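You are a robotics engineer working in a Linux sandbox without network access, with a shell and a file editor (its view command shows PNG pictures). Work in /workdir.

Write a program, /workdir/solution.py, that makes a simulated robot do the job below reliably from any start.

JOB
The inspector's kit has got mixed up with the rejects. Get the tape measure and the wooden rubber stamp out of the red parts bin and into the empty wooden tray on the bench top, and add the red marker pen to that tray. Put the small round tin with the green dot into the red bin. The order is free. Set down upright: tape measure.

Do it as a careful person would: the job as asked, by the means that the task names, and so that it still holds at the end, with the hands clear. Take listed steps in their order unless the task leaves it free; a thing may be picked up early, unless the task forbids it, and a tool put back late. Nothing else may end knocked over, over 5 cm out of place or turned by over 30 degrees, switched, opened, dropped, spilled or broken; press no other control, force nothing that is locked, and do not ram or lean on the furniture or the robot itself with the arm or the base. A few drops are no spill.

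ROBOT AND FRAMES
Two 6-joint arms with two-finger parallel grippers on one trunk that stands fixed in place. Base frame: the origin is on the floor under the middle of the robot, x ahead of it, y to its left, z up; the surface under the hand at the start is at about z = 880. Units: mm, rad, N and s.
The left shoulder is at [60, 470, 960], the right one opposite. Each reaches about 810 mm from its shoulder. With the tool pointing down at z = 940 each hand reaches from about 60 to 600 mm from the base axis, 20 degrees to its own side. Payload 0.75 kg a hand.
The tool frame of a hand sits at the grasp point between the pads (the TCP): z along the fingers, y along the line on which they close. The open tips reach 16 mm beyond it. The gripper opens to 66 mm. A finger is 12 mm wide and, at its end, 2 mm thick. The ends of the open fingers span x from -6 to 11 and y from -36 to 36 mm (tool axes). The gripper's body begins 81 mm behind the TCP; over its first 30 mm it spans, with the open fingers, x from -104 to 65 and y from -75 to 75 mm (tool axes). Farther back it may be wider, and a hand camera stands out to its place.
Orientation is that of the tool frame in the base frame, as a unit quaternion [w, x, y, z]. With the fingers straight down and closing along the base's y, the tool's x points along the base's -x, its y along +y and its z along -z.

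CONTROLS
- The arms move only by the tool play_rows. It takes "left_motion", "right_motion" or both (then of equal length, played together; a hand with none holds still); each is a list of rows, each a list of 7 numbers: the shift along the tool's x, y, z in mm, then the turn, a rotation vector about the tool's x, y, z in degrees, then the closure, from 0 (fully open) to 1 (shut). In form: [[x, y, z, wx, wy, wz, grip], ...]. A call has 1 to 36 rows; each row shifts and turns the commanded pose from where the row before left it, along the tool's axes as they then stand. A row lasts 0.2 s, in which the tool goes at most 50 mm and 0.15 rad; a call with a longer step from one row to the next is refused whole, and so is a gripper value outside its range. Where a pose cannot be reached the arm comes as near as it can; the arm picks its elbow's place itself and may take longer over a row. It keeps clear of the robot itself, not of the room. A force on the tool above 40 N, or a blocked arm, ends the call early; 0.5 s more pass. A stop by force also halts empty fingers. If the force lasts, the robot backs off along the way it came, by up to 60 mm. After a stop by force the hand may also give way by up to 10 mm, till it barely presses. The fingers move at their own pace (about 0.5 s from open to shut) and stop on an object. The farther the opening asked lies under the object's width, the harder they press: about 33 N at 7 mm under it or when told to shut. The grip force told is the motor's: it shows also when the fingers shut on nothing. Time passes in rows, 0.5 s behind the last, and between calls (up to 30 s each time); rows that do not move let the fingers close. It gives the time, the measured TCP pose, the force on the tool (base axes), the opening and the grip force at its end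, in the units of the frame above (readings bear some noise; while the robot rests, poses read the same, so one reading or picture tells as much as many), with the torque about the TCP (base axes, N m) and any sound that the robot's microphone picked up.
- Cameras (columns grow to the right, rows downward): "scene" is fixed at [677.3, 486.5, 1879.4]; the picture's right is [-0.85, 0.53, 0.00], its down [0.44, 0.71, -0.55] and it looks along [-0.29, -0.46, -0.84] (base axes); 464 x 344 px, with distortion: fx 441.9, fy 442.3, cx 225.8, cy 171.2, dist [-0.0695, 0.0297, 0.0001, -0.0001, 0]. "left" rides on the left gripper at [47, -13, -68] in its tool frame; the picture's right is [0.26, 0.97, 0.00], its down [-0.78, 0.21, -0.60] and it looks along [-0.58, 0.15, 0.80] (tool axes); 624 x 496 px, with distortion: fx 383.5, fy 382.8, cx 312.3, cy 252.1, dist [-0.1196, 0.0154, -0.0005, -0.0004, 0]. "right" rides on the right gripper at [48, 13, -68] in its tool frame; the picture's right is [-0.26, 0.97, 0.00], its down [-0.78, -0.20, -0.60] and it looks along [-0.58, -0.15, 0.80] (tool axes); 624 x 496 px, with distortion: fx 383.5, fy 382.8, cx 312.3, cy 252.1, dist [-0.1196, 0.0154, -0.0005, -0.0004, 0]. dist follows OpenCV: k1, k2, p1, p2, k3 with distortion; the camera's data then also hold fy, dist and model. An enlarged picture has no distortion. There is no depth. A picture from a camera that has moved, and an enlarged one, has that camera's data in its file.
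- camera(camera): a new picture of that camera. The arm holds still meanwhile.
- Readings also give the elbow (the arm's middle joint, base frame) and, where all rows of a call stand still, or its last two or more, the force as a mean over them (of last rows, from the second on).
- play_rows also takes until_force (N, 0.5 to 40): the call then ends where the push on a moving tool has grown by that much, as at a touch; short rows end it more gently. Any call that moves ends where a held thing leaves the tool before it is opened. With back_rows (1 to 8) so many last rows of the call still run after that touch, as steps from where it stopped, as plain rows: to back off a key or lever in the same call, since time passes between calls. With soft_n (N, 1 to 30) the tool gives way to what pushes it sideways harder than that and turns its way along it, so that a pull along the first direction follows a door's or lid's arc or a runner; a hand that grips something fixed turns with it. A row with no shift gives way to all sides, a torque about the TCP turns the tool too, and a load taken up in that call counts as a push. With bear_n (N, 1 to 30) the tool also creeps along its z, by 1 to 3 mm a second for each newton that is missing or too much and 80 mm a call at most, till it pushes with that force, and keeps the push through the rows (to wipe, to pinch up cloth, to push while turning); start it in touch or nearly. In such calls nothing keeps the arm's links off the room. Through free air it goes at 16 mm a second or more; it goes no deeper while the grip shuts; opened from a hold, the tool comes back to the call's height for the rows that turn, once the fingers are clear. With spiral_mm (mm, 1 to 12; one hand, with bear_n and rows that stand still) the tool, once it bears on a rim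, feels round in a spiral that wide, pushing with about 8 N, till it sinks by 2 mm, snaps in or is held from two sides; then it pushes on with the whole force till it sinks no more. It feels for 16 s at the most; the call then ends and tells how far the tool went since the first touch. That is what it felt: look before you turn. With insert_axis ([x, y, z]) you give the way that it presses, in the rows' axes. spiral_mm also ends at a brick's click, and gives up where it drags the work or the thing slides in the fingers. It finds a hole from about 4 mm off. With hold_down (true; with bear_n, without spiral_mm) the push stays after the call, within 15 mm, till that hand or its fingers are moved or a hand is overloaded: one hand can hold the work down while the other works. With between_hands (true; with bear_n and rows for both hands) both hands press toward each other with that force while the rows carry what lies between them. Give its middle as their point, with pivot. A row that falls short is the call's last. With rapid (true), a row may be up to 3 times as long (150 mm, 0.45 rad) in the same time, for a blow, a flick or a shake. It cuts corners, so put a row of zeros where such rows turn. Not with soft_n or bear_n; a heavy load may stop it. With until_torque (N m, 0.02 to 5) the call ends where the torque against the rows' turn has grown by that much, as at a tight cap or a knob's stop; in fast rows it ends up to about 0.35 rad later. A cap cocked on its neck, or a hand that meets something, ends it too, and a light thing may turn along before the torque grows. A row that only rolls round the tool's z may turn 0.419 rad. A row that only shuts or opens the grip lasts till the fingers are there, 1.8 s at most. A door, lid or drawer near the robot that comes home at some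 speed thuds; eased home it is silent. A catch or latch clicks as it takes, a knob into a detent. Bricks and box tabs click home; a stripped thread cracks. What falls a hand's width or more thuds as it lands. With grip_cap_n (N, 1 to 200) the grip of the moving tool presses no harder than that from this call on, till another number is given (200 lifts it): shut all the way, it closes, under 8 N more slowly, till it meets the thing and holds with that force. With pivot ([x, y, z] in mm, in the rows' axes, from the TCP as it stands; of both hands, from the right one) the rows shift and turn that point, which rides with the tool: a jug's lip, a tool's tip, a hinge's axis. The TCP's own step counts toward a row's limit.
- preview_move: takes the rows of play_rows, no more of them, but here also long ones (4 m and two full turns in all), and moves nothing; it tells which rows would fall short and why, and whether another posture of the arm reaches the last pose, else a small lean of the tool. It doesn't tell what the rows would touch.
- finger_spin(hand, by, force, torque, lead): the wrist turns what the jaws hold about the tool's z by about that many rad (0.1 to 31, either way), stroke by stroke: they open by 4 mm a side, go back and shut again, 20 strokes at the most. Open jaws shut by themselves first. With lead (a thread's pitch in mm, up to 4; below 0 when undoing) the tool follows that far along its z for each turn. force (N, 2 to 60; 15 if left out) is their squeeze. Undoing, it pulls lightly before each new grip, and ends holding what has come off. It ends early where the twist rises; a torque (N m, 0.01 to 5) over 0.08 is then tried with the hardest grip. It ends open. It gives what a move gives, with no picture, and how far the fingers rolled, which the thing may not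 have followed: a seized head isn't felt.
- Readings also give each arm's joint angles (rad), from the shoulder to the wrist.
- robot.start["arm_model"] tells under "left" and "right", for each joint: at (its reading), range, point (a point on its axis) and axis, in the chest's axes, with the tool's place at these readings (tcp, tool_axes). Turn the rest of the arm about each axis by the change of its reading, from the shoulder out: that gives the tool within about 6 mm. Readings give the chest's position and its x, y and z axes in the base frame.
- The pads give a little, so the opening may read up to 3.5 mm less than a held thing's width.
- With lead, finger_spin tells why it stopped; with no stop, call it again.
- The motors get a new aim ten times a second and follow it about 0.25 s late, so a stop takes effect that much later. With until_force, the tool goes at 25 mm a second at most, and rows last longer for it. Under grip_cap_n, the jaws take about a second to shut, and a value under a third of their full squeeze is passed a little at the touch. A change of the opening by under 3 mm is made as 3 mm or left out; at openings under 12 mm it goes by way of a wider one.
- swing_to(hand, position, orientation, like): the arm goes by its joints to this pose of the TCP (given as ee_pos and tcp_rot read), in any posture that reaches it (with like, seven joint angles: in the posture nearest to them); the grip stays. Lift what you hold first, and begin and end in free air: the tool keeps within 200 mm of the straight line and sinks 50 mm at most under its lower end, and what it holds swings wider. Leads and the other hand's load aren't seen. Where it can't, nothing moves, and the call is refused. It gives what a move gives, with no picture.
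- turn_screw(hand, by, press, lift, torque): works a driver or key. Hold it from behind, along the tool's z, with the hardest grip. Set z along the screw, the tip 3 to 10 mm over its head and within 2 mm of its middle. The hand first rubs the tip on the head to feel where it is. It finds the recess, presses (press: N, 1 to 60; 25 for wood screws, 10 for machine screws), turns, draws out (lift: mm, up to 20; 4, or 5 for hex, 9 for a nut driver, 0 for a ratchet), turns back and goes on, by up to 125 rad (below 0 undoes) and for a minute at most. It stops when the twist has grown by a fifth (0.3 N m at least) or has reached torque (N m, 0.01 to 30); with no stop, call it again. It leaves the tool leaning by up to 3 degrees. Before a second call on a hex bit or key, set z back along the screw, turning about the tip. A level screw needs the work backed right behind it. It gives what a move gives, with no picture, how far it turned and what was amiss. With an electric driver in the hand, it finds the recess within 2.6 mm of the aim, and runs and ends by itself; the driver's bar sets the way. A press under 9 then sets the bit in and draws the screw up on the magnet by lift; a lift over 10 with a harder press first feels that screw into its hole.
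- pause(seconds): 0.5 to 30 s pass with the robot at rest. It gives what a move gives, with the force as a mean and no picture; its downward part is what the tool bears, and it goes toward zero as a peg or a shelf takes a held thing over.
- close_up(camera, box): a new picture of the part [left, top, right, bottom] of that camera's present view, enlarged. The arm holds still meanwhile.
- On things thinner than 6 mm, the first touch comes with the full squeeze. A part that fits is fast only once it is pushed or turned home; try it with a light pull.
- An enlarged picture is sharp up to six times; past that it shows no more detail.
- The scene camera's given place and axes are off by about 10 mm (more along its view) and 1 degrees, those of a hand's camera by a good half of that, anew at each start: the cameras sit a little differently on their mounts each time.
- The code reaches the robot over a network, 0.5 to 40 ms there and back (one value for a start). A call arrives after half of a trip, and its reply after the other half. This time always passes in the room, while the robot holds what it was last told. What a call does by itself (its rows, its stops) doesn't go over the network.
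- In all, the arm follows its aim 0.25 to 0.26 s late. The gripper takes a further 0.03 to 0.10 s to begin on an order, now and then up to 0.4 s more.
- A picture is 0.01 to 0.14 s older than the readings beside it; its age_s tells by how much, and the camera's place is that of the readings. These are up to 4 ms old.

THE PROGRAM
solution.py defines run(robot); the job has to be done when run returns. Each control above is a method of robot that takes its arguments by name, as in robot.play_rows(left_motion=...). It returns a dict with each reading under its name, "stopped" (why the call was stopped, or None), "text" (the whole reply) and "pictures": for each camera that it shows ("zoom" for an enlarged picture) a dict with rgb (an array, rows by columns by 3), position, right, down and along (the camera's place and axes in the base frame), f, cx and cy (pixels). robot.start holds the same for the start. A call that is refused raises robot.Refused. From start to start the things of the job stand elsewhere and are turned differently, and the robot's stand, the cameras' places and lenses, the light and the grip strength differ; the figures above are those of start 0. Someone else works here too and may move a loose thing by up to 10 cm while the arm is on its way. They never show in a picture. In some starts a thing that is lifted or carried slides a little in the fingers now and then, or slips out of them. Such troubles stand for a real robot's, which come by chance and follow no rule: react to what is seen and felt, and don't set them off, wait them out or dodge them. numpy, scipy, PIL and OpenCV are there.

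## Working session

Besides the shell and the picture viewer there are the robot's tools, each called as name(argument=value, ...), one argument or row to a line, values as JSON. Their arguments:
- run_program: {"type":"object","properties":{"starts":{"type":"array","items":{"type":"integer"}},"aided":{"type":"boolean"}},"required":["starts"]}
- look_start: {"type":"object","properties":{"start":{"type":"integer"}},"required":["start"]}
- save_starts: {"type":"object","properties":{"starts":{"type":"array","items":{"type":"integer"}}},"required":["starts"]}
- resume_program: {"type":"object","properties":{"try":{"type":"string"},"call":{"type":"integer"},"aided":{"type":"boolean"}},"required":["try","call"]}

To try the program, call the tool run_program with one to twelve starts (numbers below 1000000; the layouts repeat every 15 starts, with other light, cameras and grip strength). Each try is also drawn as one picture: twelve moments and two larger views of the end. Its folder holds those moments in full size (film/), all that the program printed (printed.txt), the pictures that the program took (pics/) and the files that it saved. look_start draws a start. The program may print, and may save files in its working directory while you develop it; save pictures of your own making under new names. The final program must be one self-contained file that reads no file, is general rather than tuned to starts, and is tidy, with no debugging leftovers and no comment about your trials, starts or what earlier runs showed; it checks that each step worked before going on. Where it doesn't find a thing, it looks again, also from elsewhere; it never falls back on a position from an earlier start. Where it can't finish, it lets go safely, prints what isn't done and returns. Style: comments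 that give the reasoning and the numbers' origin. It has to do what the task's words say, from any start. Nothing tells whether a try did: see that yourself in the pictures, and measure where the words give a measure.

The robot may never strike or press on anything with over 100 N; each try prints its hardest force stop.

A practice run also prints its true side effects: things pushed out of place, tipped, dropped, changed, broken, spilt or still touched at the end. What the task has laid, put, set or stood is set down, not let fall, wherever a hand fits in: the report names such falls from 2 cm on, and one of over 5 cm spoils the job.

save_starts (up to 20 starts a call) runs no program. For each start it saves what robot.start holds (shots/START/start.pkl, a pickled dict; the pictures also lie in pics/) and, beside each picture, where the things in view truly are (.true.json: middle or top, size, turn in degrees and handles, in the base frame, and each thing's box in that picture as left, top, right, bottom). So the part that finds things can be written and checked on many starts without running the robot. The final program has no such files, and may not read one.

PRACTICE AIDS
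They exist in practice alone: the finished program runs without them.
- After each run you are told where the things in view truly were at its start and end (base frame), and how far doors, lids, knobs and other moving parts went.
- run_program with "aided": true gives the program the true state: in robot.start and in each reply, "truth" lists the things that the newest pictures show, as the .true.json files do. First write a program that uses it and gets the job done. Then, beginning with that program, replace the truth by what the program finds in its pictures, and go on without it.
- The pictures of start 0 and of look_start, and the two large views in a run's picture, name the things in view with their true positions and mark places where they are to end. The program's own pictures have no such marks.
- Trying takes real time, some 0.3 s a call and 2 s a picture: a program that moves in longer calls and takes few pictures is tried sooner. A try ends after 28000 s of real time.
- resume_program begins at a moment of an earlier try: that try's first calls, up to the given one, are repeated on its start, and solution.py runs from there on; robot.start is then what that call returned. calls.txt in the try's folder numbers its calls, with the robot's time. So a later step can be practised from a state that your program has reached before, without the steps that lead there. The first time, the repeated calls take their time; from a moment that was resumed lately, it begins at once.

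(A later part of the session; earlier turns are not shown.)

```bash
cd /workdir && cat src/10_head.py src/20_models.py src/30_view.py
```

```text
"""Sort the inspector's kit: tape measure, stamp and marker into the tray, tin into the bin.

The arms read their own pose some degrees off and the cameras sit loosely, so the program
first calibrates itself: each hand camera against its own fingers, and each arm against the
outlines of the bin and the tray. Things are found by fitting their shapes to colour maps.
Every pick and set-down is planned with a model of the hand, checked by a picture and by the
finger gap, and planned anew from fresh pictures whenever the scene is not as expected.

Units are mm, rad and N; poses are 4 x 4 matrices in the base frame.
"""
from collections import Counter, namedtuple
from copy import copy
from functools import cached_property, reduce

import cv2
import numpy as np
from scipy.spatial import ConvexHull
from scipy.spatial.transform import Rotation

BENCH_Z = 880.0  # given with the job; what is left of it goes into each arm's calibration
HANDS = ("left", "right")


# ---------------------------------------------------------------------------------- geometry

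def rot(vector):
    return Rotation.from_rotvec(vector).as_matrix()


def rotvec(matrix):
    return Rotation.from_matrix(matrix).as_rotvec()


def about(axis, angle):
    """Turn(s) about the x (0), y (1) or z (2) axis."""
    i, j = (axis + 1) % 3, (axis + 2) % 3
    turn = np.zeros(np.shape(angle) + (3, 3))
    turn[..., axis, axis] = 1
    turn[..., i, i] = turn[..., j, j] = np.cos(angle)
    turn[..., j, i] = np.sin(angle)
    turn[..., i, j] = -np.sin(angle)
    return turn


def pose(turn=np.eye(3), place=(0, 0, 0)):
    """Pose(s) from turn(s) and place(s), which are broadcast against each other."""
    result = np.zeros(np.broadcast_shapes(np.shape(turn)[:-2], np.shape(place)[:-1]) + (4, 4))
    result[..., :3, :3], result[..., :3, 3], result[..., 3, 3] = turn, place, 1
    return result


def flat_pose(x, y, z, yaw):
    return pose(about(2, yaw), np.stack(np.broadcast_arrays(x, y, z), -1))


def raised(poses, height):
    return flat_pose(0, 0, height, 0) @ poses


def apply(poses, points):
    return points @ np.swapaxes(poses[..., :3, :3], -1, -2) + poses[..., None, :3, 3]


def inv(poses):
    return np.linalg.inv(poses)


def yaw_of(poses):
    return np.arctan2(poses[..., 1, 0], poses[..., 0, 0])


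def distance(a, b):
    return np.linalg.norm(a[..., :3, 3] - b[..., :3, 3], axis=-1)


def angle_between(a, b):
    return np.linalg.norm(rotvec(a[:3, :3].T @ b[:3, :3]))


def combinations(*axes):
    """Every combination of the axes' values, as one flat array for each axis."""
    return [a.ravel() for a in np.meshgrid(*axes, indexing="ij")]


def ramp(value, low, high):
    return np.clip((value - low) / (high - low), 0, 1)


class Solid:
    """A convex body, with the colour that it shows in pictures."""

    def __init__(self, corners, colour=None):
        self.hull = ConvexHull(np.asarray(corners, float))
        self.corners = self.hull.points[self.hull.vertices]
        self.planes = np.unique(self.hull.equations.round(4), axis=0)
        self.colour = colour

    def gap(self, points):
        """Distance of points from the body: below 0 inside, on the safe side near edges."""
        return (points @ self.planes[:, :3].T + self.planes[:, 3]).max(-1)

    def skin(self, count):
        """Points spread evenly over the surface (steps of the plastic number's powers)."""
        faces = self.hull.points[self.hull.simplices]
        a, b = faces[:, 1] - faces[:, 0], faces[:, 2] - faces[:, 0]
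        area = np.cumsum(np.linalg.norm(np.cross(a, b), axis=1))
        k = np.arange(count) + 0.5
        i = np.searchsorted(area, k / count * area[-1])
        uv = k[:, None] * [0.7548777, 0.5698403] % 1
        uv = np.where(uv.sum(1, keepdims=True) > 1, 1 - uv, uv)
        return faces[i, 0] + uv[:, :1] * a[i] + uv[:, 1:] * b[i]

    def shell(self, spacing):
        """Corners and surface points, about that far apart."""
        return np.vstack([self.corners, self.skin(int(self.hull.area / spacing ** 2))])


def box(xs, ys, zs):
    return np.stack(combinations(xs, ys, zs), 1)


def circle(radius, count=16):
    angle = np.arange(count) * 2 * np.pi / count
    return radius * np.c_[np.cos(angle), np.sin(angle)]


def lathe(*profile):
    """Corners of a body turned about z, from (radius, z) pairs."""
    return np.array([[x, y, z] for radius, z in profile for x, y in circle(radius)])


def slab(outline, ys):
    """Corners of an outline in the x-z plane, drawn out along y."""
    return np.array([[x, y, z] for x, z in outline for y in ys])


# ------------------------------------------------------------------------------------ shapes
# All sizes were measured in calibrated pictures. A thing's frame lies in the middle of its
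# foot, with x along its length.

def bin_shape():
    """235 x 150 x 125, 3 mm walls that taper downward, the front (-x) cut down to 71."""
    def corner(sx, sy, z, degrees, inset=0.0):
        half_x, half_y = 112.7 + 5.0 * z / 125, 72.2 + 3.1 * z / 125
        a = np.radians(degrees)
        return [sx * (half_x - 5 + (5 - inset) * np.cos(a)),
                sy * (half_y - 5 + (5 - inset) * np.sin(a)), z]

    both, arc = (-1, 1), (0, 45, 90)
    walls = [[corner(sx, sy, z, a) for sx in both for sy in both for z in (3, 4) for a in arc],
             [corner(1, sy, z, a) for sy in both for z in (3, 125) for a in arc],
             [corner(-1, sy, z, a) for sy in both for z in (3, 71) for a in arc],
             box((104, 114), (-68, 68), (107, 119))]  # the lip inside the back wall
    for sy in both:
        walls.append([corner(sx, sy, z, 90, inset)
                      for sx in both for z in (3, 125) for inset in (0, 3)])
        walls.append([corner(-1, sy, z, a) for z in (3, 125) for a in arc]
                     + [[corner(-1, sy, z, 0)[0], sy * 63, z] for z in (3, 125)])
    label = Solid(box((-117.5, -114), (-54, 54), (35, 63)), "label")
    return [Solid(wall, "red") for wall in walls] + [label]


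def tray_shape():
    """249 x 145 x 27; the floor reaches up to the tops of the thin ribs that cross it."""
    x, y = 124.6, 72.7
    walls = [box((-x, x), (-y, y), (0, FLOORS["tray"]))]
    for s in (-1, 1):
        walls += [box((s * 118, s * x), (-y, y), (0, 27.3)),
                  box((-x, x), (s * 68, s * y), (0, 27.3))]
    return [Solid(wall, "wood") for wall in walls]


def rod(radius, start, end):
    return lathe((radius, start), (radius, end))[:, [2, 0, 1]] + [0, 0, 9]


FLOORS = {"bin": 4.0, "tray": 9.0}  # what things stand on, above the bench
INSIDE = {"bin": (110.0, 69.0), "tray": (118.0, 68.0)}  # half length and width at the floor
TAPE_SIDE = np.vstack([circle(33.5) + [0, 33.5], [(-35, 0), (35, 0), (35, 24), (-35, 24)]])
SHAPES = {
    "bin": bin_shape(),
    "tray": tray_shape(),
    "tape": [Solid(slab(TAPE_SIDE, (-16, 16)), "case"),
             Solid(slab(circle(25) + [0, 33.5], (-17.5, -16)), "face"),
             Solid(slab(circle(25) + [0, 33.5], (16, 17.5)), "face"),
             Solid(slab([(16, 64), (18, 66), (29, 56), (27, 54)], (-6, 6)), "face")],
    "stamp": [Solid(lathe((13.3, 52), (13.3, 69), (5, 78)), "knob"),
              Solid(lathe((6, 22), (6, 52)), "knob"),
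              Solid(box((-31, 31), (-15, 15), (0, 22)), "block")],
    "pen": [Solid(rod(9, 20.5, 67.5), "cap"), Solid(rod(8.5, -61, 20.5), "barrel"),
            Solid(rod(8, -67.5, -61), "cap")],
    "tin": [Solid(lathe((7.7, 13.8), (7.7, 14)), "dot"),
            Solid(lathe((26, 0), (26, 14)), "metal")],
}
CORNERS = {name: np.vstack([solid.corners for solid in shape]) for name, shape in SHAPES.items()}
MIDDLES = {name: (corners.min(0) + corners.max(0)) / 2 for name, corners in CORNERS.items()}
SHELLS = {name: np.vstack([solid.shell(9) for solid in shape]) for name, shape in SHAPES.items()}
# The ways in which a thing can come to rest after a fall, besides standing on its foot.
FALLEN = {"tape": [about(0, np.pi / 2), about(0, -np.pi / 2)],
          "stamp": [about(0, np.pi / 2), about(1, 1.88)],  # on the block's side; on its end
          "tin": [about(0, np.pi)]}
# The equipment along the back of the bench, as keep-out boxes in the frame of the bin.
EQUIPMENT = [Solid(box((111, 450), (50, 600), (0, 190))),  # green can, scale
             Solid(box((205, 450), (-470, -270), (0, 340))),  # metal frame
             Solid(box((150, 450), (-900, 50), (0, 45)))]  # filled trays
BENCH_FRONT = -170.0  # in that frame too
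LANDMARKS = ("bin", "tray")
LABELS = {"tape": "tape measure", "stamp": "rubber stamp", "pen": "marker pen", "tin": "tin"}

# The hand in the tool frame. The fingers were fitted to their outlines in the hand cameras,
# the rest was measured in close-ups of the scene camera.
FULL_GAP = 66.0
PAD = np.array([4.0, 0.0, 11.0])  # the middle between the pads, 5 mm behind the tips
HAND_BODY = np.vstack([Solid(corners).shell(9) for corners in (
    box((-20, 20), (-75, 75), (-105, -81)),  # rail
    box((-35, 35), (-45, 45), (-106, -102)),  # plate behind the rail
    box((41, 65), (-22, 22), (-91, -69)),  # hand camera, on either side of the middle
    slab([(-22, -87), (-34, -87), (-110, -122), (-68, -142), (-22, -135)], (-21, 21)),  # bracket
    slab([(-101, -98), (-110, -122), (-72, -140), (-63, -116)], (-21, 21)),  # the block on it
    box((-35, 35), (-35, 35), (-230, -106)),  # motor and wrist
)])


def finger_corners(gap, root):
    """Both fingers, as wedges from the tips back to z = root: x from, x to, y from, y to."""
    tip = np.array([-0.8, 8.95, 0.15, 1.63])
    back = tip + (np.array([-17.2, 18.3, 4.6, 22.0]) - tip) * (16 - root) / 46
    return [np.vstack([box(e[:2], side * (gap / 2 + e[2:]), [z])
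                       for e, z in ((tip, 16), (back, root))]) for side in (-1, 1)]


def root_corners(gap):
    """Both fingers from z = -30 back to the rail."""
    root = np.vstack([box((-17, 18), (4, 22), [-30]), box((-28, 28), (4, 24), [-58]),
                      box((-22, 22), (4, 24), [-81])]) + [0, gap / 2, 0]
    return [root * [1, side, 1] for side in (-1, 1)]


FINGER = np.vstack([Solid(both[1]).shell(7) for both in (finger_corners(0, -30), root_corners(0))])


def finger_points(gap):
    finger = FINGER + [0, gap / 2, 0]
    return np.vstack([finger, finger * [1, -1, 1]])


def hand_points(gap):
    return np.vstack([HAND_BODY, finger_points(gap)])


# -------------------------------------------------------------------------------- kinematics
# Link lengths and ranges are those of robot.start["arm_model"]. The joints are: waist,
# shoulder, elbow, forearm roll, wrist pitch, wrist roll. The left arm's turns are mirrored.

MIRROR = {"left": -1.0, "right": 1.0}
SHOULDER = {"left": np.array([60.0, 470.0, 960.0]), "right": np.array([60.0, -470.0, 960.0])}
UPPER_ARM, FOREARM, HAND_LENGTH = np.array([60.0, 0.0, 300.0]), 300.0, 199.7
# Stretched, the wrist is 606 from the shoulder; the rest is left for making up the arm's sag.
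WRIST_REACH = 594.0
MAX_PITCH, MAX_ROLL = 2.12, 2.93  # the ranges, less room for joint offsets and friction
MIN_PITCH = 0.4  # nearer to a straight wrist, its two roll joints swing about


def forward(hand, q):
    s = MIRROR[hand]
    waist = about(2, s * q[0])
    forearm = waist @ about(1, q[1] + q[2])
    tool = forearm @ about(2, s * q[3]) @ about(1, q[4]) @ about(2, s * q[5])
    return pose(tool, SHOULDER[hand] + waist @ about(1, q[1]) @ UPPER_ARM
                + FOREARM * forearm[:, 2] + HAND_LENGTH * tool[:, 2])


def inverse(hand, tools):
    """Elbow-up joint angles for tool pose(s), and the wrist's distance from the shoulder."""
    s, upper = MIRROR[hand], np.linalg.norm(UPPER_ARM)
    bend = np.arctan2(UPPER_ARM[0], UPPER_ARM[2])
    wrist = tools[..., :3, 3] - HAND_LENGTH * tools[..., :3, 2] - SHOULDER[hand]
    reach = np.linalg.norm(wrist, axis=-1)
    d = np.clip(reach, 50, upper + FOREARM - 0.01)
    waist = np.arctan2(wrist[..., 1], wrist[..., 0])
    shoulder = (np.arccos(wrist[..., 2] / reach) - bend
                - np.arccos((upper ** 2 + d ** 2 - FOREARM ** 2) / (2 * upper * d)))
    elbow = bend + np.arccos((d ** 2 - upper ** 2 - FOREARM ** 2) / (2 * upper * FOREARM))
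    m = np.swapaxes(about(2, waist) @ about(1, shoulder + elbow), -1, -2) @ tools[..., :3, :3]
    return np.stack([s * waist, shoulder, elbow, s * np.arctan2(m[..., 1, 2], m[..., 0, 2]),
                     np.arccos(np.clip(m[..., 2, 2], -1, 1)),
                     s * np.arctan2(m[..., 2, 1], -m[..., 2, 0])], -1), reach


def reachable(hand, tools):
    q, reach = inverse(hand, tools)
    return ((reach < WRIST_REACH) & (q[..., 4] > MIN_PITCH) & (q[..., 4] < MAX_PITCH)
            & (np.abs(q[..., 5]) < MAX_ROLL))


def pointing_down(place, yaw, lean=0.0):
    """Tool pose(s) with the hand camera looking toward yaw and the fingers leaning that way."""
    return pose(about(2, yaw) @ about(1, np.pi - np.asarray(lean)), place)


def within_reach(hand, tool):
    """The pose, with the fingers leaned away from the shoulder as far as reaching it takes."""
    out = tool[:2, 3] - SHOULDER[hand][:2]
    step = rot(np.array([out[1], -out[0], 0]) / np.linalg.norm(out) * 0.01)
    tool = tool.copy()
    for _ in range(80):
        q, reach = inverse(hand, tool)
        if reach < WRIST_REACH + 1 and q[4] < MAX_PITCH + 0.02:
            break
        tool[:3, :3] = step @ tool[:3, :3]
    return tool


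def with_roll(hand, tool, roll):
    """The pose, turned about its own z so that the wrist's roll joint stands at roll."""
    return tool @ pose(about(2, MIRROR[hand] * (roll - inverse(hand, tool)[0][5])))


def shaft(hand, tool, height, step=15.0):
    """Poses from tool straight up, which keep its turn for as long as the arm can."""
    return [within_reach(hand, raised(tool, h))
            for h in np.linspace(0, height, int(height / step) + 2)]


def path_between(hand, start, end, step=25.0):
    """Poses after start on a straight line to end. The roll goes by its joint, which cannot
    pass half a turn, and 0.12 rad a pose leaves room under a row's limit of 0.15."""
    rolls = inverse(hand, np.array([start, end]))[0][:, 5]
    axis = np.cross(start[:3, 2], end[:3, 2])
    swing = axis / (np.linalg.norm(axis) + 1e-9) * np.arccos(min(start[:3, 2] @ end[:3, 2], 1))
    count = int(max(distance(start, end) / step,
                    (abs(rolls[1] - rolls[0]) + np.linalg.norm(swing)) / 0.12)) + 1
    path = []
    for t in np.linspace(0, 1, count + 1)[1:]:
        tool = pose(rot(t * swing) @ start[:3, :3], (1 - t) * start[:3, 3] + t * end[:3, 3])
        path.append(with_roll(hand, within_reach(hand, tool), (1 - t) * rolls[0] + t * rolls[1]))
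    return path


# ---------------------------------------------------------------------------------- pictures

class View:
    """One picture, undistorted and white-balanced, with its camera's pose and colour maps."""

    def __init__(self, picture, grey=None):
        axes = np.stack([picture["right"], picture["down"], picture["along"]], 1)
        self.camera = pose(Rotation.from_matrix(axes).as_matrix(), picture["position"])
        self.f, self.centre = picture["f"], np.array([picture["cx"], picture["cy"]], float)
        rgb = picture["rgb"]
        height, width = rgb.shape[:2]
        self.valid = np.ones((height, width), bool)
        if picture.get("dist") is not None:
            border = int(0.07 * width)  # room for the corners that the lens has pulled in
            lens = np.array([[self.f, 0, self.centre[0]],
                             [0, picture["fy"], self.centre[1]], [0, 0, 1]])
            self.centre += border
            ideal = np.array([[self.f, 0, self.centre[0]], [0, self.f, self.centre[1]], [0, 0, 1]])
            x, y = cv2.initUndistortRectifyMap(
                lens, np.array(picture["dist"], float), None, ideal,
                (width + 2 * border, height + 2 * border), cv2.CV_32FC1)
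            rgb = cv2.remap(rgb, x, y, cv2.INTER_LINEAR, borderMode=cv2.BORDER_REPLICATE)
            self.valid = (x > 1) & (y > 1) & (x < width - 2) & (y < height - 2)
        self.free = self.valid  # pixels that the hand's own fingers do not cover
        self.covered = np.zeros_like(self.valid)  # pixels that the hand's load may cover
        rgb = cv2.GaussianBlur(rgb.astype(np.float32), (0, 0), 0.8)
        self.grey = self.bench_grey(rgb) if grey is None else grey
        gain = 140 / self.grey
        self.rgb = np.minimum(rgb * gain, 250 * gain.min()).astype(np.float32)  # glare stays white
        self.maps = self.colour_maps()
        self.to_edge = self.edge_distance()

    def bench_grey(self, rgb):
        """The colour of the grey bench, which is the brighter half of what has little colour."""
        pixels = rgb[self.valid][::7]
        tint = np.linalg.norm(np.diff(np.log(pixels + 4), axis=1), axis=1)
        pixels = pixels[(tint < 0.25) & (pixels[:, 1] > 50)]
        return np.median(pixels[pixels[:, 1] >= np.percentile(pixels[:, 1], 40)], axis=0)

    def colour_maps(self):
        """How much each pixel is of each colour, 0 to 1. The hand's shadow takes up to two thirds
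        of the light, so hues are ratios of channels, and darkness comes in grades. The limits lie
        between the values measured on the things and on their grounds."""
        log = np.log(self.rgb + 3)
        rg, gb = log[..., 0] - log[..., 1], log[..., 1] - log[..., 2]
        value = self.rgb.max(2)
        lit = ramp(value, 12, 24)
        wood = ramp(gb, 0.12, 0.3) * ramp(rg, 0.04, 0.13) * ramp(gb - 0.6 * rg, -0.03, 0.1) * lit
        pale_green = ramp(self.rgb[..., 1] - self.rgb[..., 0], 6, 15)  # under the glare of metal
        return {
            "red": ramp(rg - 0.9 * np.maximum(gb, 0), 0.08, 0.35) * lit,
            "wood": wood,
            "blue": (ramp(-gb, 0.15, 0.35) * ramp(rg + gb, 0.45, 0.2)
                     * ramp(self.rgb[..., 2], 18, 30)),
            "green": np.maximum(ramp(-rg, 0.05, 0.15), pale_green) * ramp(gb, -0.02, 0.05) * lit,
            "plain": np.minimum(ramp(np.hypot(rg, gb), 0.45, 0.25), 1 - wood),
            "dark": ramp(value, 115, 25),
            "warm": ramp(cv2.GaussianBlur(rg + gb, (0, 0), 2), 0.012, 0.028),  # bare tin
        }

    def edge_distance(self):
        """Pixels to the nearest sharp edge. Things have such edges, shadows have none; the
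        scale of brightness is one on which the grain is about even."""
        level = cv2.GaussianBlur(400 * np.log(self.rgb / 35 + 1), (0, 0), 1)
        slopes = [cv2.Sobel(level, cv2.CV_32F, k, 1 - k).astype(np.int16) for k in (1, 0)]
        return cv2.distanceTransform(~cv2.Canny(*slopes, 55, 85, L2gradient=True), cv2.DIST_L2, 3)

    def in_camera(self, points):
        return (points - self.camera[:3, 3]) @ self.camera[:3, :3]

    def project(self, points):
        local = self.in_camera(points)
        return local[..., :2] / np.maximum(local[..., 2:], 1) * self.f + self.centre

    def at_height(self, pixel, z):
        ray = self.camera[:3, :3] @ np.r_[(pixel - self.centre) / self.f, 1]
        return self.camera[:3, 3] + ray * (z - self.camera[2, 3]) / min(ray[2], -1e-3)

    def sample(self, image, pixels):
        """The image's values at an array of places; 0 outside the picture."""
        if pixels.size == 0:
            return np.zeros(pixels.shape[:-1], np.float32)
        rows = pixels.reshape(len(pixels), -1, 2).astype(np.float32)
        values = cv2.remap(np.asarray(image, np.float32), rows, None, cv2.INTER_LINEAR)
        return values.reshape(pixels.shape[:-1])

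    def silhouette(self, corners, near=12.0):
        """The corners that outline a convex body, after cutting it off just before the lens."""
        depth = self.in_camera(corners)[:, 2]
        front = depth > near
        if not front.any():
            return None
        i, j = np.nonzero(front[:, None] & ~front)
        share = ((depth[i] - near) / (depth[i] - depth[j]))[:, None]
        corners = np.vstack([corners[front], corners[i] + share * (corners[j] - corners[i])])
        order = cv2.convexHull(self.project(corners).astype(np.float32), returnPoints=False)
        return corners[order[:, 0]]

    def mask(self, bodies, grow=0):
        mask = np.zeros(self.valid.shape, np.uint8)
        for rim in map(self.silhouette, bodies):
            if rim is not None:
                cv2.fillPoly(mask, [np.round(self.project(rim) * 8).astype(np.int32)], 1, shift=3)
        return cv2.dilate(mask, np.ones((2 * grow + 1,) * 2, np.uint8)) > 0

    def depth_of(self, solids, frame):
        """For each pixel, how far along the view the solids begin."""
        depth = np.full(self.valid.shape, 1e4, np.float32)
        eye = inv(frame) @ self.camera
        for solid in solids:
            v, u = np.nonzero(self.mask([apply(frame, solid.corners)]))
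            height = solid.planes[:, :3] @ eye[:3, 3] + solid.planes[:, 3]
            facing = height > 0
            if len(u) and facing.any():
                rays = np.c_[(np.c_[u, v] - self.centre) / self.f, np.ones(len(u))]
                slope = rays @ (solid.planes[facing, :3] @ eye[:3, :3]).T
                entry = (height[facing] / np.maximum(-slope, 1e-6)).max(1)
                farthest = self.in_camera(apply(frame, solid.corners))[:, 2].max()
                depth[v, u] = np.minimum(depth[v, u], np.minimum(entry, farthest))
        return depth

    def outline(self, bodies, spacing=7):
        """Points on the joint outline of convex bodies, and its outward normals in pixels."""
        points, normals = [np.zeros((0, 3))], [np.zeros((0, 2))]
        for rim in map(self.silhouette, bodies):
            if rim is None:
                continue
            pixels, depth = self.project(rim), self.in_camera(rim)[:, 2]
            sides = np.roll(pixels, -1, 0) - pixels
            lengths = np.linalg.norm(sides, axis=1)
            starts = np.r_[0, np.cumsum(lengths)]
            along = np.arange(spacing / 2, starts[-1], max(spacing, starts[-1] / 2000))
            i = np.searchsorted(starts, along, "right") - 1
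            j = (i + 1) % len(rim)
            t = (along - starts[i]) / lengths[i]
            t = t * depth[i] / (t * depth[i] + (1 - t) * depth[j])  # even in the picture
            points.append(rim[i] + t[:, None] * (rim[j] - rim[i]))
            normals.append(sides[i][:, ::-1] * [1, -1] / lengths[i, None])
        points, normals = np.vstack(points), np.vstack(normals)
        pixels = self.project(points)
        keep = ((self.sample(self.free, pixels) > 0.9)
                & (self.sample(self.mask(bodies), pixels + 2.5 * normals) < 0.1))
        return points[keep], normals[keep]

    def match(self, bodies, inside, outside, level, reach):
        """Pairs points of the bodies' outline with the step from inside to outside that lies
        within reach pixels of each. The step's exact place is where level falls fastest."""
        points, normals = self.outline(bodies)
        pixels = self.project(points)
        shifts = np.arange(-reach, reach + 1)

        def along(image, offsets):
            return self.sample(image, pixels[:, None] + offsets[..., None] * normals[:, None])

        def fall(image):  # mean of the 4 pixels before each shift less that of the 4 behind
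            line = along(image, np.arange(-reach - 4, reach + 5)[None])
            return sum(line[:, k:k + len(shifts)] * np.sign(4 - k) / 4 for k in range(9))

        strength = np.minimum(fall(inside), -fall(outside))
        best = np.argmax(strength * (1 - 0.4 * (shifts / reach) ** 2), axis=1)
        offset, fine = shifts[best].astype(float), np.arange(-3, 3.1, 0.5)
        for _ in range(2):
            drop = np.maximum(-np.diff(along(level, offset[:, None] + fine), axis=1), 0) ** 2
            offset += np.clip(drop @ (fine[1:] - 0.25) / (drop.sum(1) + 1e-6), -1.5, 1.5)
        good = strength[np.arange(len(best)), best] > 0.4
        return points[good], normals[good], (pixels + offset[:, None] * normals)[good]


def robust_fit(misfit, x, prior, information, scale):
    """Gauss-Newton steps on misfits in pixels, with Cauchy weights and a Gaussian prior.
    Neighbouring outline points share their errors, so each counts as if 3 pixels unsure.
    Returns the estimate and its information matrix."""
    for _ in range(3):
        error = misfit(x)
        jacobian = np.stack([(misfit(x + 1e-4 * unit) - error) / 1e-4
                             for unit in np.eye(len(x))], 1)
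        weighted = jacobian.T / (1 + (error / scale) ** 2) / max(3, scale) ** 2
        total = information + weighted @ jacobian
        x = x - np.linalg.solve(total, weighted @ error + information @ (x - prior))
    return x, total


def fit_mount(view, mount, gap):
    """The hand camera's true pose in the tool frame, from the outline of the black fingers."""
    x, black = np.zeros(6), ramp(view.rgb.max(2), 85, 25)
    information = np.diag(np.array([7, 4, 7, 0.007, 0.007, 0.007]) ** -2.0)

    def misfit(x):
        view.camera = pose(rot(x[3:]) @ mount[:3, :3], mount[:3, 3] + x[:3])
        return ((view.project(points) - found) * normals).sum(1)

    view.camera = mount
    for reach in (70, 60, 50, 40, 25, 15, 8, 4):
        matched = view.match(finger_corners(gap, -30), black * view.valid,
                             (1 - black) * view.valid, -view.rgb[..., 1], reach)
        points, normals, found = (a[matched[0][:, 2] > -22] for a in matched)  # not the cut end
        x, _ = robust_fit(misfit, x, np.zeros(6), information, max(reach / 5, 0.7))
        misfit(x)
    return view.camera
```

```bash
cd /workdir && cat src/35_find.py src/40_world.py
```

```text
# ----------------------------------------------------------------------------- finding things

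Verdict = namedtuple("Verdict", "score frame quality share")
NOTHING = Verdict(-np.inf, None, 0, 0)
# Qualities (up to 3): empty places stay under the first, look-alikes under the second.
PLAUSIBLE = 0.5
CONVINCING = {"bin": 1.0, "tray": 1.0, "tape": 1.15, "stamp": 0.8, "pen": 1.0, "tin": 0.7}
# The turns to search, where not all are: a parts bin has its open front toward the worker.
YAWS = {"bin": range(-60, 61, 30), "tray": range(0, 180, 30), "tin": [0]}


def bodies_of(name, frame):
    return [apply(frame, solid.corners) for solid in SHAPES[name]]


def middle_of(name, frame):
    return apply(frame, MIDDLES[name][None])[0]


def evidence_for(view, name, poses, anchor):
    """For each of the thing's colours, how far each pixel speaks for (up to 1) or against (down
    to -1) such a part being there. What the known ground shows anyway says nothing for it."""
    m = view.maps
    if name in LANDMARKS:
        colour = SHAPES[name][0].colour
        return {colour: 2 * m[colour] - 1, "label": 0 * m[colour]}
    others = {other: view.mask(bodies_of(other, frame), 2)
              for other, frame in poses.items() if other != name}
    nowhere = np.zeros_like(view.valid)
    in_bin, in_tray = others.pop("bin", nowhere), others.pop("tray", nowhere)
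    contained = in_bin | in_tray
    bench = view.mask([apply(anchor, box((BENCH_FRONT, 150), (-800, 500), [0]))])
    bench &= ~view.mask([apply(anchor, EQUIPMENT[0].corners)])
    taken = np.any([~(contained | bench), *others.values()], axis=0)
    plain, blue = m["plain"], m["blue"]
    dark = m["dark"] * (1 - 0.4 * np.maximum(m["red"], m["wood"]))  # not just ground in shadow
    foreign = np.where(contained, 2 * plain - 1, plain - 1)  # grey says nothing on the bench
    glossy = np.minimum(1.3 * dark, 1)  # under the lamp, the black case looks mid-grey
    case = 2 * np.max([glossy, blue, plain * contained], axis=0) - 1
    evidence = {
        "case": case - blue / 2,
        "face": case / 2 + blue,
        "knob": 2 * np.maximum(dark, 0.7 * plain * contained) - 1 - 2 * blue,
        "block": np.minimum(2 * np.maximum(m["wood"], plain * in_bin) - 1, ~in_tray | in_bin),
        "cap": np.minimum(2 * m["red"] - 1, ~in_bin),
        "barrel": foreign + (1 - 2 * dark) * plain / 4,
        "dot": 2 * m["green"] - 1,
        "metal": foreign + m["warm"] * plain * ~contained - m["green"],
    }
    return {solid.colour: np.clip(evidence[solid.colour], -1, ~taken) for solid in SHAPES[name]}


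def blobs(view, evidence, part, count=3):
    """Pixels where a patch of the part's size stands out, best first. They are looked for on a
    plan of the bench in 3 mm cells, where that size is the same everywhere."""
    x, y = np.meshgrid(np.arange(150, 600, 3.0), np.arange(-620, 620, 3.0))
    points = np.stack([x, y, np.full(x.shape, BENCH_Z + part.corners[:, 2].mean())], -1)
    pixels = view.project(points)
    plan = view.sample(np.maximum(evidence, 0) * view.free, pixels)
    size = np.sort(np.ptp(part.corners, axis=0))[1] / 3
    contrast = cv2.GaussianBlur(plan, (0, 0), size / 4) - cv2.GaussianBlur(plan, (0, 0), size)
    peaks = (contrast > 0.1) & (contrast == cv2.dilate(contrast, np.ones((int(size) + 9,) * 2)))
    return pixels[peaks][np.argsort(-contrast[peaks])[:count]]


class Matcher:
    """Scores poses of a thing by painting its parts over the evidence in a window that reaches
    span mm beyond the given poses. The window has 200 cells along its longer side at the most."""

    def __init__(self, view, name, evidence, frames, span, hidden):
        self.view, self.name = view, name
        self.splits = np.cumsum([len(solid.corners) for solid in SHAPES[name]])[:-1]
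        self.colours = list(evidence)[::1 if frames[0][2, 2] > -0.9 else -1]  # the tin on its lid
        self.labels = [3 + self.colours.index(solid.colour) for solid in SHAPES[name]]
        pixels = view.project(apply(np.array(frames), CORNERS[name])).reshape(-1, 2)
        per_mm = view.f / max(view.in_camera(middle_of(name, frames[0]))[2], 60)
        margin, size = span * per_mm + 10, np.array(view.valid.shape[::-1])
        self.origin = np.clip(pixels.min(0) - margin, -size / 2, size)
        extent = np.clip(pixels.max(0) + margin, self.origin + 20, 1.5 * size) - self.origin
        self.scale = min(200 / extent.max(), 1.5)
        self.shape = tuple((extent[::-1] * self.scale).astype(int))
        # Layer 0 is unpainted. Layer 1 is a halo round the thing, where its main colour must end.
        # Layer 2 is its outline, which must lie on an edge within the shapes' error of 1.5 mm.
        # Layers 3 and 4 are its main and its second colour.
        main, second = (evidence[colour] for colour in self.colours)
        on_edge = np.exp(-(view.to_edge / (0.7 + 0.8 * per_mm + 0.7 / self.scale)) ** 2)
        layers = np.array([
            cv2.warpAffine((layer * (view.free & ~hidden)).astype(np.float32),
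                           np.c_[np.eye(2), -self.origin] * self.scale, self.shape[::-1]).ravel()
            for layer in (1, -np.maximum(main, 0), 2 * on_edge - 1, main, second)])
        self.seen, self.layers = layers[0], layers

    def paint(self, frame):
        """The cells that the thing covers in a pose, and the layer that each of them shows."""
        points = apply(frame, CORNERS[self.name])
        depths = np.split(self.view.in_camera(points)[:, 2], self.splits)
        rims = []
        for part, depth in zip(np.split(points, self.splits), depths):
            part = part if depth.min() > 12 else self.view.silhouette(part)
            pixels = -np.ones((1, 2)) * 999 if part is None else self.view.project(part)
            rims.append(cv2.convexHull(((pixels - self.origin) * self.scale * 8).astype(np.int32)))
        label = np.zeros(self.shape, np.uint8)
        cv2.polylines(label, rims, True, 1, thickness=10, shift=3)
        cv2.polylines(label, rims, True, 2, thickness=2, shift=3)
        for k in np.argsort([-depth.mean() for depth in depths]):
            cv2.fillConvexPoly(label, rims[k], self.labels[k], shift=3)
        cells = np.flatnonzero(label)
        return cells, label.ravel()[cells]

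    def score(self, frame):
        """The evidence for a pose. Each layer counts by its mean, so that a large shadow does
        not outweigh a small coloured part; only parts that are very small count less."""
        cells, labels = self.paint(frame)
        sums, sizes = (np.bincount(labels, w, 5) for w in (self.layers[labels, cells], None))
        sizes[3:] += sizes[3:].sum() // 8
        return sums / (sizes + 1) @ (0, 0.3, 0.5, 1, 0.7)

    def climb(self, frame, moves, step):
        """The best pose that is reached by the moves, each a function of pose and step."""
        best = self.score(frame)
        for _ in range(8):
            before = best
            for move in moves:
                for tried in (move(frame, step), move(frame, -step)):
                    score = self.score(tried)
                    if score > best:
                        frame, best = tried, score
                        break
            if best == before:
                break
        return best, frame

    def search(self, frames, moves, step, finest=0.5):
        """Climbs from the best few poses in ever finer steps, dropping half of them each time."""
        frames = sorted(frames, key=self.score)[-8:]
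        while step >= finest:
            climbed = sorted((self.climb(frame, moves, step) for frame in frames),
                             key=lambda result: -result[0])
            frames, step = [frame for _, frame in climbed[:(len(climbed) + 1) // 2]], step / 2
        return self.judge(frames[0])

    def judge(self, frame):
        """Whether the evidence bears a pose out, and what share of the thing is in sight. The
        limits lie between the means found at the things' places and those at empty places."""
        cells, labels = self.paint(frame)
        sums, seen, sizes = (np.bincount(labels, weights, 5) for weights in (
            self.layers[labels, cells], self.seen[cells], None))
        halo, edges, main, second = sums[1:] / (seen[1:] + 1)
        # The containers and the tin's dot are told by their colour alone. Its bare underside has
        # no second colour, and has to stand out from what is round it instead.
        if self.colours[0] in ("red", "wood", "dot"):
            quality = 2 * main
        else:
            quality = edges + main + (1.5 * halo if self.colours[0] == "metal" else second)
        quality *= main > -0.15 and second > -0.35
        share = min(seen[3:].sum() / (sizes[3:].sum() + 1), 1.5 * seen[3] / (sizes[3] + 1))
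        return Verdict(self.score(frame), frame, quality, share)


# ------------------------------------------------------------------------------- world model

# An arm's errors: six joint offsets, the base's shift, the tool's shift and turn. Their spreads
# were measured against the bin and tray; the drift lets the fit follow what this model omits.
ARM_SPREAD = np.repeat([0.012, 0.04, 3.0, 0.7, 0.005], 3)
DRIFT = np.r_[np.tile(np.repeat([0, 0, 0, 0.15, 0.0005], 3), 2), np.tile([0.3, 0.3, 0.002], 2)]
SLOTS = {"left": slice(0, 15), "right": slice(15, 30), "bin": slice(30, 33), "tray": slice(33, 36)}
OVERVIEW_Z = BENCH_Z + 280  # from lower down, a camera sees too little of a landmark to find it


def told_pose(readings, hand):
    w, x, y, z = readings[hand + "_tcp_rot"]
    return pose(Rotation.from_quat([x, y, z, w]).as_matrix(), readings[hand + "_ee_pos"])


class World:
    """A Kalman filter over the arms' errors and the landmarks, and the things' last poses."""

    def __init__(self):
        self.state = np.zeros(36)
        self.covariance = np.diag(np.r_[ARM_SPREAD, ARM_SPREAD, np.ones(6)] ** 2)
        self.poses = {}
        self.lost = {}  # the last poses of things that were then not seen there
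        self.unsettled = set()  # things that were gripped and have not been set down since
        self.tried = []  # the tool poses of all grasps so far
        self.bin_to_anchor = np.eye(4)
        self.told_mounts, self.mounts, self.greys = {}, {}, {}

    @property
    def last_poses(self):
        return {**self.lost, **self.poses}

    @property
    def anchor(self):
        """Where the bin stood at first, which places the bench's edge and the equipment."""
        return self.last_poses["bin"] @ self.bin_to_anchor if "bin" in self.last_poses else None

    def supposing(self, name, frame):
        """The world as it would be with a thing moved."""
        world = copy(self)
        world.poses = {**self.poses, name: frame}
        return world

    def lose(self, name):
        if name in self.poses:
            self.lost[name] = self.poses.pop(name)

    def settle(self, name, frame):
        """Sets a pose. What lies in a container goes along with it."""
        for other in LABELS:
            if other in self.poses and self.container_of(other, self.poses[other]) == name:
                self.poses[other] = frame @ inv(self.last_poses[name]) @ self.poses[other]
        self.poses[name] = frame
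        self.lost.pop(name, None)

    def container_of(self, name, frame):
        """The container that the middle of a thing in this pose is over, if any."""
        for container in LANDMARKS:
            if container in self.last_poses:
                local = middle_of(name, inv(self.last_poses[container]) @ frame)
                if (np.abs(local[:2]) < INSIDE[container]).all():
                    return container
        return None

    def share_inside(self, name, frame, container):
        """How much of a thing in this pose lies between the container's walls."""
        local = apply(inv(self.last_poses[container]) @ frame, SHELLS[name])
        return (np.abs(local[:, :2]) < np.add(INSIDE[container], 4)).all(1).mean()

    def is_possible(self, name, frame):
        """Rules out look-alikes: the bin turned round, a tray among the equipment or in the bin,
        and a dark gap between walls, as no tall thing stands across a wall."""
        if name == "bin":
            return frame[0, 0] > 0.4
        if name == "tray":
            return ("bin" in self.poses and (inv(self.anchor) @ frame)[0, 3] < 120
                    and self.share_inside(name, frame, "bin") < 0.1)
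        return name not in ("tape", "stamp") or not any(
            0.1 < self.share_inside(name, frame, container) < 0.85
            for container in LANDMARKS if container in self.poses)

    def resting(self, name, frame):
        """The pose, moved up or down on to what lies under it."""
        if name in LANDMARKS:
            return frame
        floor = BENCH_Z + FLOORS.get(self.container_of(name, frame), 0)
        return raised(frame, floor - apply(frame, CORNERS[name])[:, 2].min())

    # Calibration

    def true_tool(self, hand, told, state=None):
        error = (self.state if state is None else state)[SLOTS[hand]]
        return (pose(place=error[6:9]) @ forward(hand, inverse(hand, told)[0] + error[:6])
                @ pose(rot(error[12:]), error[9:12]))

    def told_tool(self, hand, true):
        error = self.state[SLOTS[hand]]
        bare = pose(place=-error[6:9]) @ true @ inv(pose(rot(error[12:]), error[9:12]))
        return forward(hand, inverse(hand, bare)[0] - error[:6])

    def camera(self, view, state=None):
        return self.true_tool(view.hand, view.told_tool, state) @ self.mounts[view.hand]

    def landmark(self, name, state):
        x, y, yaw = state[SLOTS[name]]
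        return flat_pose(x, y, BENCH_Z, yaw)

    def observe(self, hand, picture, told_tool, gap, load):
        """Turns a hand camera's picture into a calibrated view, and learns from it. The load is
        the bodies that the hand holds, in the tool frame."""
        view = View(picture, self.greys.get(hand))
        told_mount = self.told_mounts.setdefault(hand, inv(told_tool) @ view.camera)
        view.hand, view.told_tool = hand, view.camera @ inv(told_mount)  # as the picture was taken
        if hand not in self.mounts:
            self.mounts[hand], self.greys[hand] = fit_mount(view, told_mount, gap), view.grey
        view.camera = self.mounts[hand]
        view.free = view.valid & ~view.mask(finger_corners(gap, -55) + root_corners(gap), 4)
        view.covered = view.mask(load, 30)
        prior = self.state, self.covariance + np.diag(DRIFT ** 2)
        self.calibrate(view, *prior)
        for name in LANDMARKS:
            if name in self.poses and self.has_moved(view, name):
                self.lose(name)
                self.calibrate(view, *prior)
        for name in LANDMARKS:
            if name not in self.poses and view.camera[2, 3] > OVERVIEW_Z:
                self.enter_landmark(view, name, *prior)
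        return view

    def enter_landmark(self, view, name, state, covariance):
        """Finds a landmark, enters it in the prior as 25 mm and 0.1 rad unsure, and fits anew."""
        frame, slot = self.find(view, name).frame, SLOTS[name]
        if frame is not None:
            state[slot] = [*frame[:2, 3], yaw_of(frame)]
            covariance[slot], covariance[:, slot] = 0, 0
            covariance[slot, slot] = np.diag([25, 25, 0.1]) ** 2
            if name == "bin" and self.tried:  # before the work, it is only a better first sight
                self.bin_to_anchor = inv(frame) @ self.anchor
            self.settle(name, frame)
            self.calibrate(view, state, covariance)

    def has_moved(self, view, name):
        """Whether the landmark fits its place badly, and another one better. In its place it
        scores 0.6 to 1.1 times the share of it that is in sight."""
        known = self.poses[name]
        matcher = self.matcher(view, name, [known], 110)
        there = matcher.judge(known)
        if there.share < 0.35 or there.score > 0.45 * there.share:
            return False
        nearby = matcher.search([known], self.slides(name), 24, 6)
        return max(nearby.score, self.find(view, name).score) > there.score + 0.15

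    def spread(self, view, names):
        """How unsure it is, in pixels, where the landmarks show in the view."""
        def pixels(state):
            view.camera = self.camera(view, state)
            return np.concatenate([view.project(self.landmark(name, state)[:3, 3] + [0, 0, 30])
                                   for name in names])

        moved = np.array([pixels(self.state + column)
                          for column in np.linalg.cholesky(self.covariance).T * 0.01])
        return 100 * np.linalg.norm(moved - pixels(self.state), axis=0).max()

    def calibrate(self, view, state, covariance):
        """Fits the state, from this prior, to the landmarks' outlines, from coarse to fine."""
        def misfit(state):
            view.camera = self.camera(view, state)
            return np.concatenate([
                ((view.project(apply(self.landmark(name, state), points)) - found) * normals).sum(1)
                for name, (points, normals, found) in matches.items()])

        def adopt(state, covariance):
            self.state, self.covariance = state, covariance
            view.camera = self.camera(view)
            for name in set(LANDMARKS) & set(self.poses):
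                self.settle(name, self.landmark(name, state))

        adopt(state, covariance)
        names = [name for name in LANDMARKS if name in self.poses
                 and (view.mask(bodies_of(name, self.poses[name])) & view.free).sum() > 2000]
        if not names:
            return
        red, wood, rgb = view.maps["red"], view.maps["wood"], view.rgb
        clear = view.free & ~view.covered & ~view.mask(
            [body for name in LABELS if name in self.poses
             for body in bodies_of(name, self.poses[name])], 3)
        # Where the two overlap in the picture, the step between them is the nearer one's edge.
        nearer = min(names, key=lambda name: distance(self.poses[name], view.camera))
        steps = {"bin": (red * clear, (1 - red) * (1 - wood * (nearer == "tray")) * clear,
                         rgb[..., 0] - rgb[..., 1]),
                 "tray": (wood * clear, (1 - wood) * (1 - red) * ramp(rgb.max(2), 35, 55) * clear,
                          rgb[..., 0] - rgb[..., 2])}
        widest = 4 + 3 * self.spread(view, names)
        for reach in [r for r in (60, 45, 30, 20, 13, 8, 5, 4) if r < 1.6 * widest]:
            view.camera, matches = self.camera(view), {}
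            for name in names:
                points, normals, found = view.match(bodies_of(name, self.poses[name]),
                                                    *steps[name], reach)
                matches[name] = apply(inv(self.poses[name]), points), normals, found
            fitted, information = robust_fit(misfit, self.state, state, np.linalg.inv(covariance),
                                             max(reach / 5, 1.0))
            adopt(fitted, np.linalg.inv(information))

    # Things

    def matcher(self, view, name, frames, span, evidence=None):
        """A matcher that leaves out the pixels where something else stands in front."""
        hidden, depth = view.covered.copy(), view.in_camera(middle_of(name, frames[0]))[2]
        for other in set(self.poses) - {name}:
            walls = SHAPES[other][other in LANDMARKS:]  # a floor hides nothing
            hidden |= view.depth_of(walls, self.poses[other]) < depth + 100 * (
                name in LANDMARKS and other in LABELS)
        evidence = evidence or evidence_for(view, name, self.poses, self.anchor)
        return Matcher(view, name, evidence, frames, span, hidden)

    def slides(self, name):
        """The ways in which a resting thing can move: along x, along y, round its main part."""
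        def shift(direction):
            return lambda frame, step: self.resting(name, pose(place=step * direction) @ frame)

        def turn(frame, step):
            pivot = pose(place=apply(frame, SHAPES[name][0].corners).mean(0))
            return self.resting(name, pivot @ flat_pose(0, 0, 0, step / 70) @ inv(pivot) @ frame)

        return [shift(np.array([1, 0, 0])), shift(np.array([0, 1, 0])), turn][:3 - (name == "tin")]

    def around(self, name, frame, step):
        """The pose and its neighbours, which keep a search from sticking at the first edge."""
        frames = [frame]
        for move in self.slides(name):
            frames += [move(frame, way * step) for frame in frames for way in (-1, 1)]
        return frames

    def refine(self, view, name, frame, evidence=None):
        """The verdict on the best pose near the given one."""
        step = 16 if name in LANDMARKS else 8
        verdict = self.matcher(view, name, [frame], 3 * step, evidence).search(
            self.around(name, frame, step), self.slides(name), step / 2)
        return verdict if self.is_possible(name, verdict.frame) else verdict._replace(quality=0)

    def sight(self, view, name):
        """Updates a thing's pose from a view, and tells whether the view shows the thing.
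        A thing whose place is in plain sight and empty counts as lost until it is found."""
        verdict = NOTHING
        if name in self.poses:
            known = self.poses[name]
            share = self.matcher(view, name, [known], 0).judge(known).share
            if share > 0.25:
                verdict = self.refine(view, name, known)
            if verdict.quality < PLAUSIBLE or verdict.share < 0.25:
                if share < 0.6:
                    return False
                verdict = NOTHING
                self.lose(name)
        doubtful = verdict.quality < CONVINCING[name] or name in self.unsettled
        if doubtful and not view.covered.any():
            # The known pose has a head start, lest it be swapped for itself turned round.
            verdict = verdict._replace(score=verdict.score + 0.03, quality=verdict.quality + 0.1)
            verdict = self.best_of(name, [verdict, self.find(view, name)])
        if verdict.frame is not None:
            self.settle(name, verdict.frame)
        return verdict.frame is not None

    def best_of(self, name, verdicts):
        """The score favours poses that stand up in plain sight. After a fall that would be a
        prejudice, so then only what shows of each pose counts."""
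        return max(verdicts, key=lambda v: v.quality if name in self.unsettled else v.score)

    def candidates(self, view, name, stance, evidence):
        """The best rough poses in a stance, from where patches of the parts' colours are."""
        turns = pose(about(2, np.radians(YAWS.get(name, range(0, 360, 30)))) @ stance)
        parts, step, verdicts = SHAPES[name], 8, []
        if name in LANDMARKS:
            parts, step = [Solid(CORNERS[name], parts[0].colour)], 20
        for part in parts:
            for pixel in blobs(view, evidence[part.colour], part):
                frames = []
                for frame in turns:
                    frame = self.resting(name, raised(frame, BENCH_Z))
                    centre = apply(frame, part.corners).mean(0)
                    shift = view.at_height(pixel, centre[2]) - centre
                    frames.append(self.resting(name, pose(place=shift) @ frame))
                if name in LANDMARKS:  # they are often partly hidden, which shifts their patch
                    frames = [seed for frame in frames for seed in self.around(name, frame, 30)]
                verdicts.append(self.matcher(view, name, frames, 3 * step, evidence).search(
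                    frames, self.slides(name), step, step / 2))
        verdicts = [verdict for verdict in verdicts if self.is_possible(name, verdict.frame)]
        return [verdict.frame for verdict in sorted(verdicts, key=lambda v: -v.score)[:3]]

    def find(self, view, name):
        """The verdict on the thing's pose, if it shows anywhere on the bench in this view. That
        takes better evidence than keeping track of it, and more still if it is to have fallen."""
        evidence, verdicts = evidence_for(view, name, self.poses, self.anchor), [NOTHING]
        for k, stance in enumerate([np.eye(3)] + FALLEN.get(name, []) * (name in self.last_poses)):
            for frame in self.candidates(view, name, stance, evidence):
                verdict = self.refine(view, name, frame, evidence)
                if verdict.share > 0.6:
                    verdicts.append(verdict._replace(score=verdict.score - 0.15 * (k > 0)))
        best = self.best_of(name, verdicts)
        return best if best.quality > CONVINCING[name] else NOTHING
```

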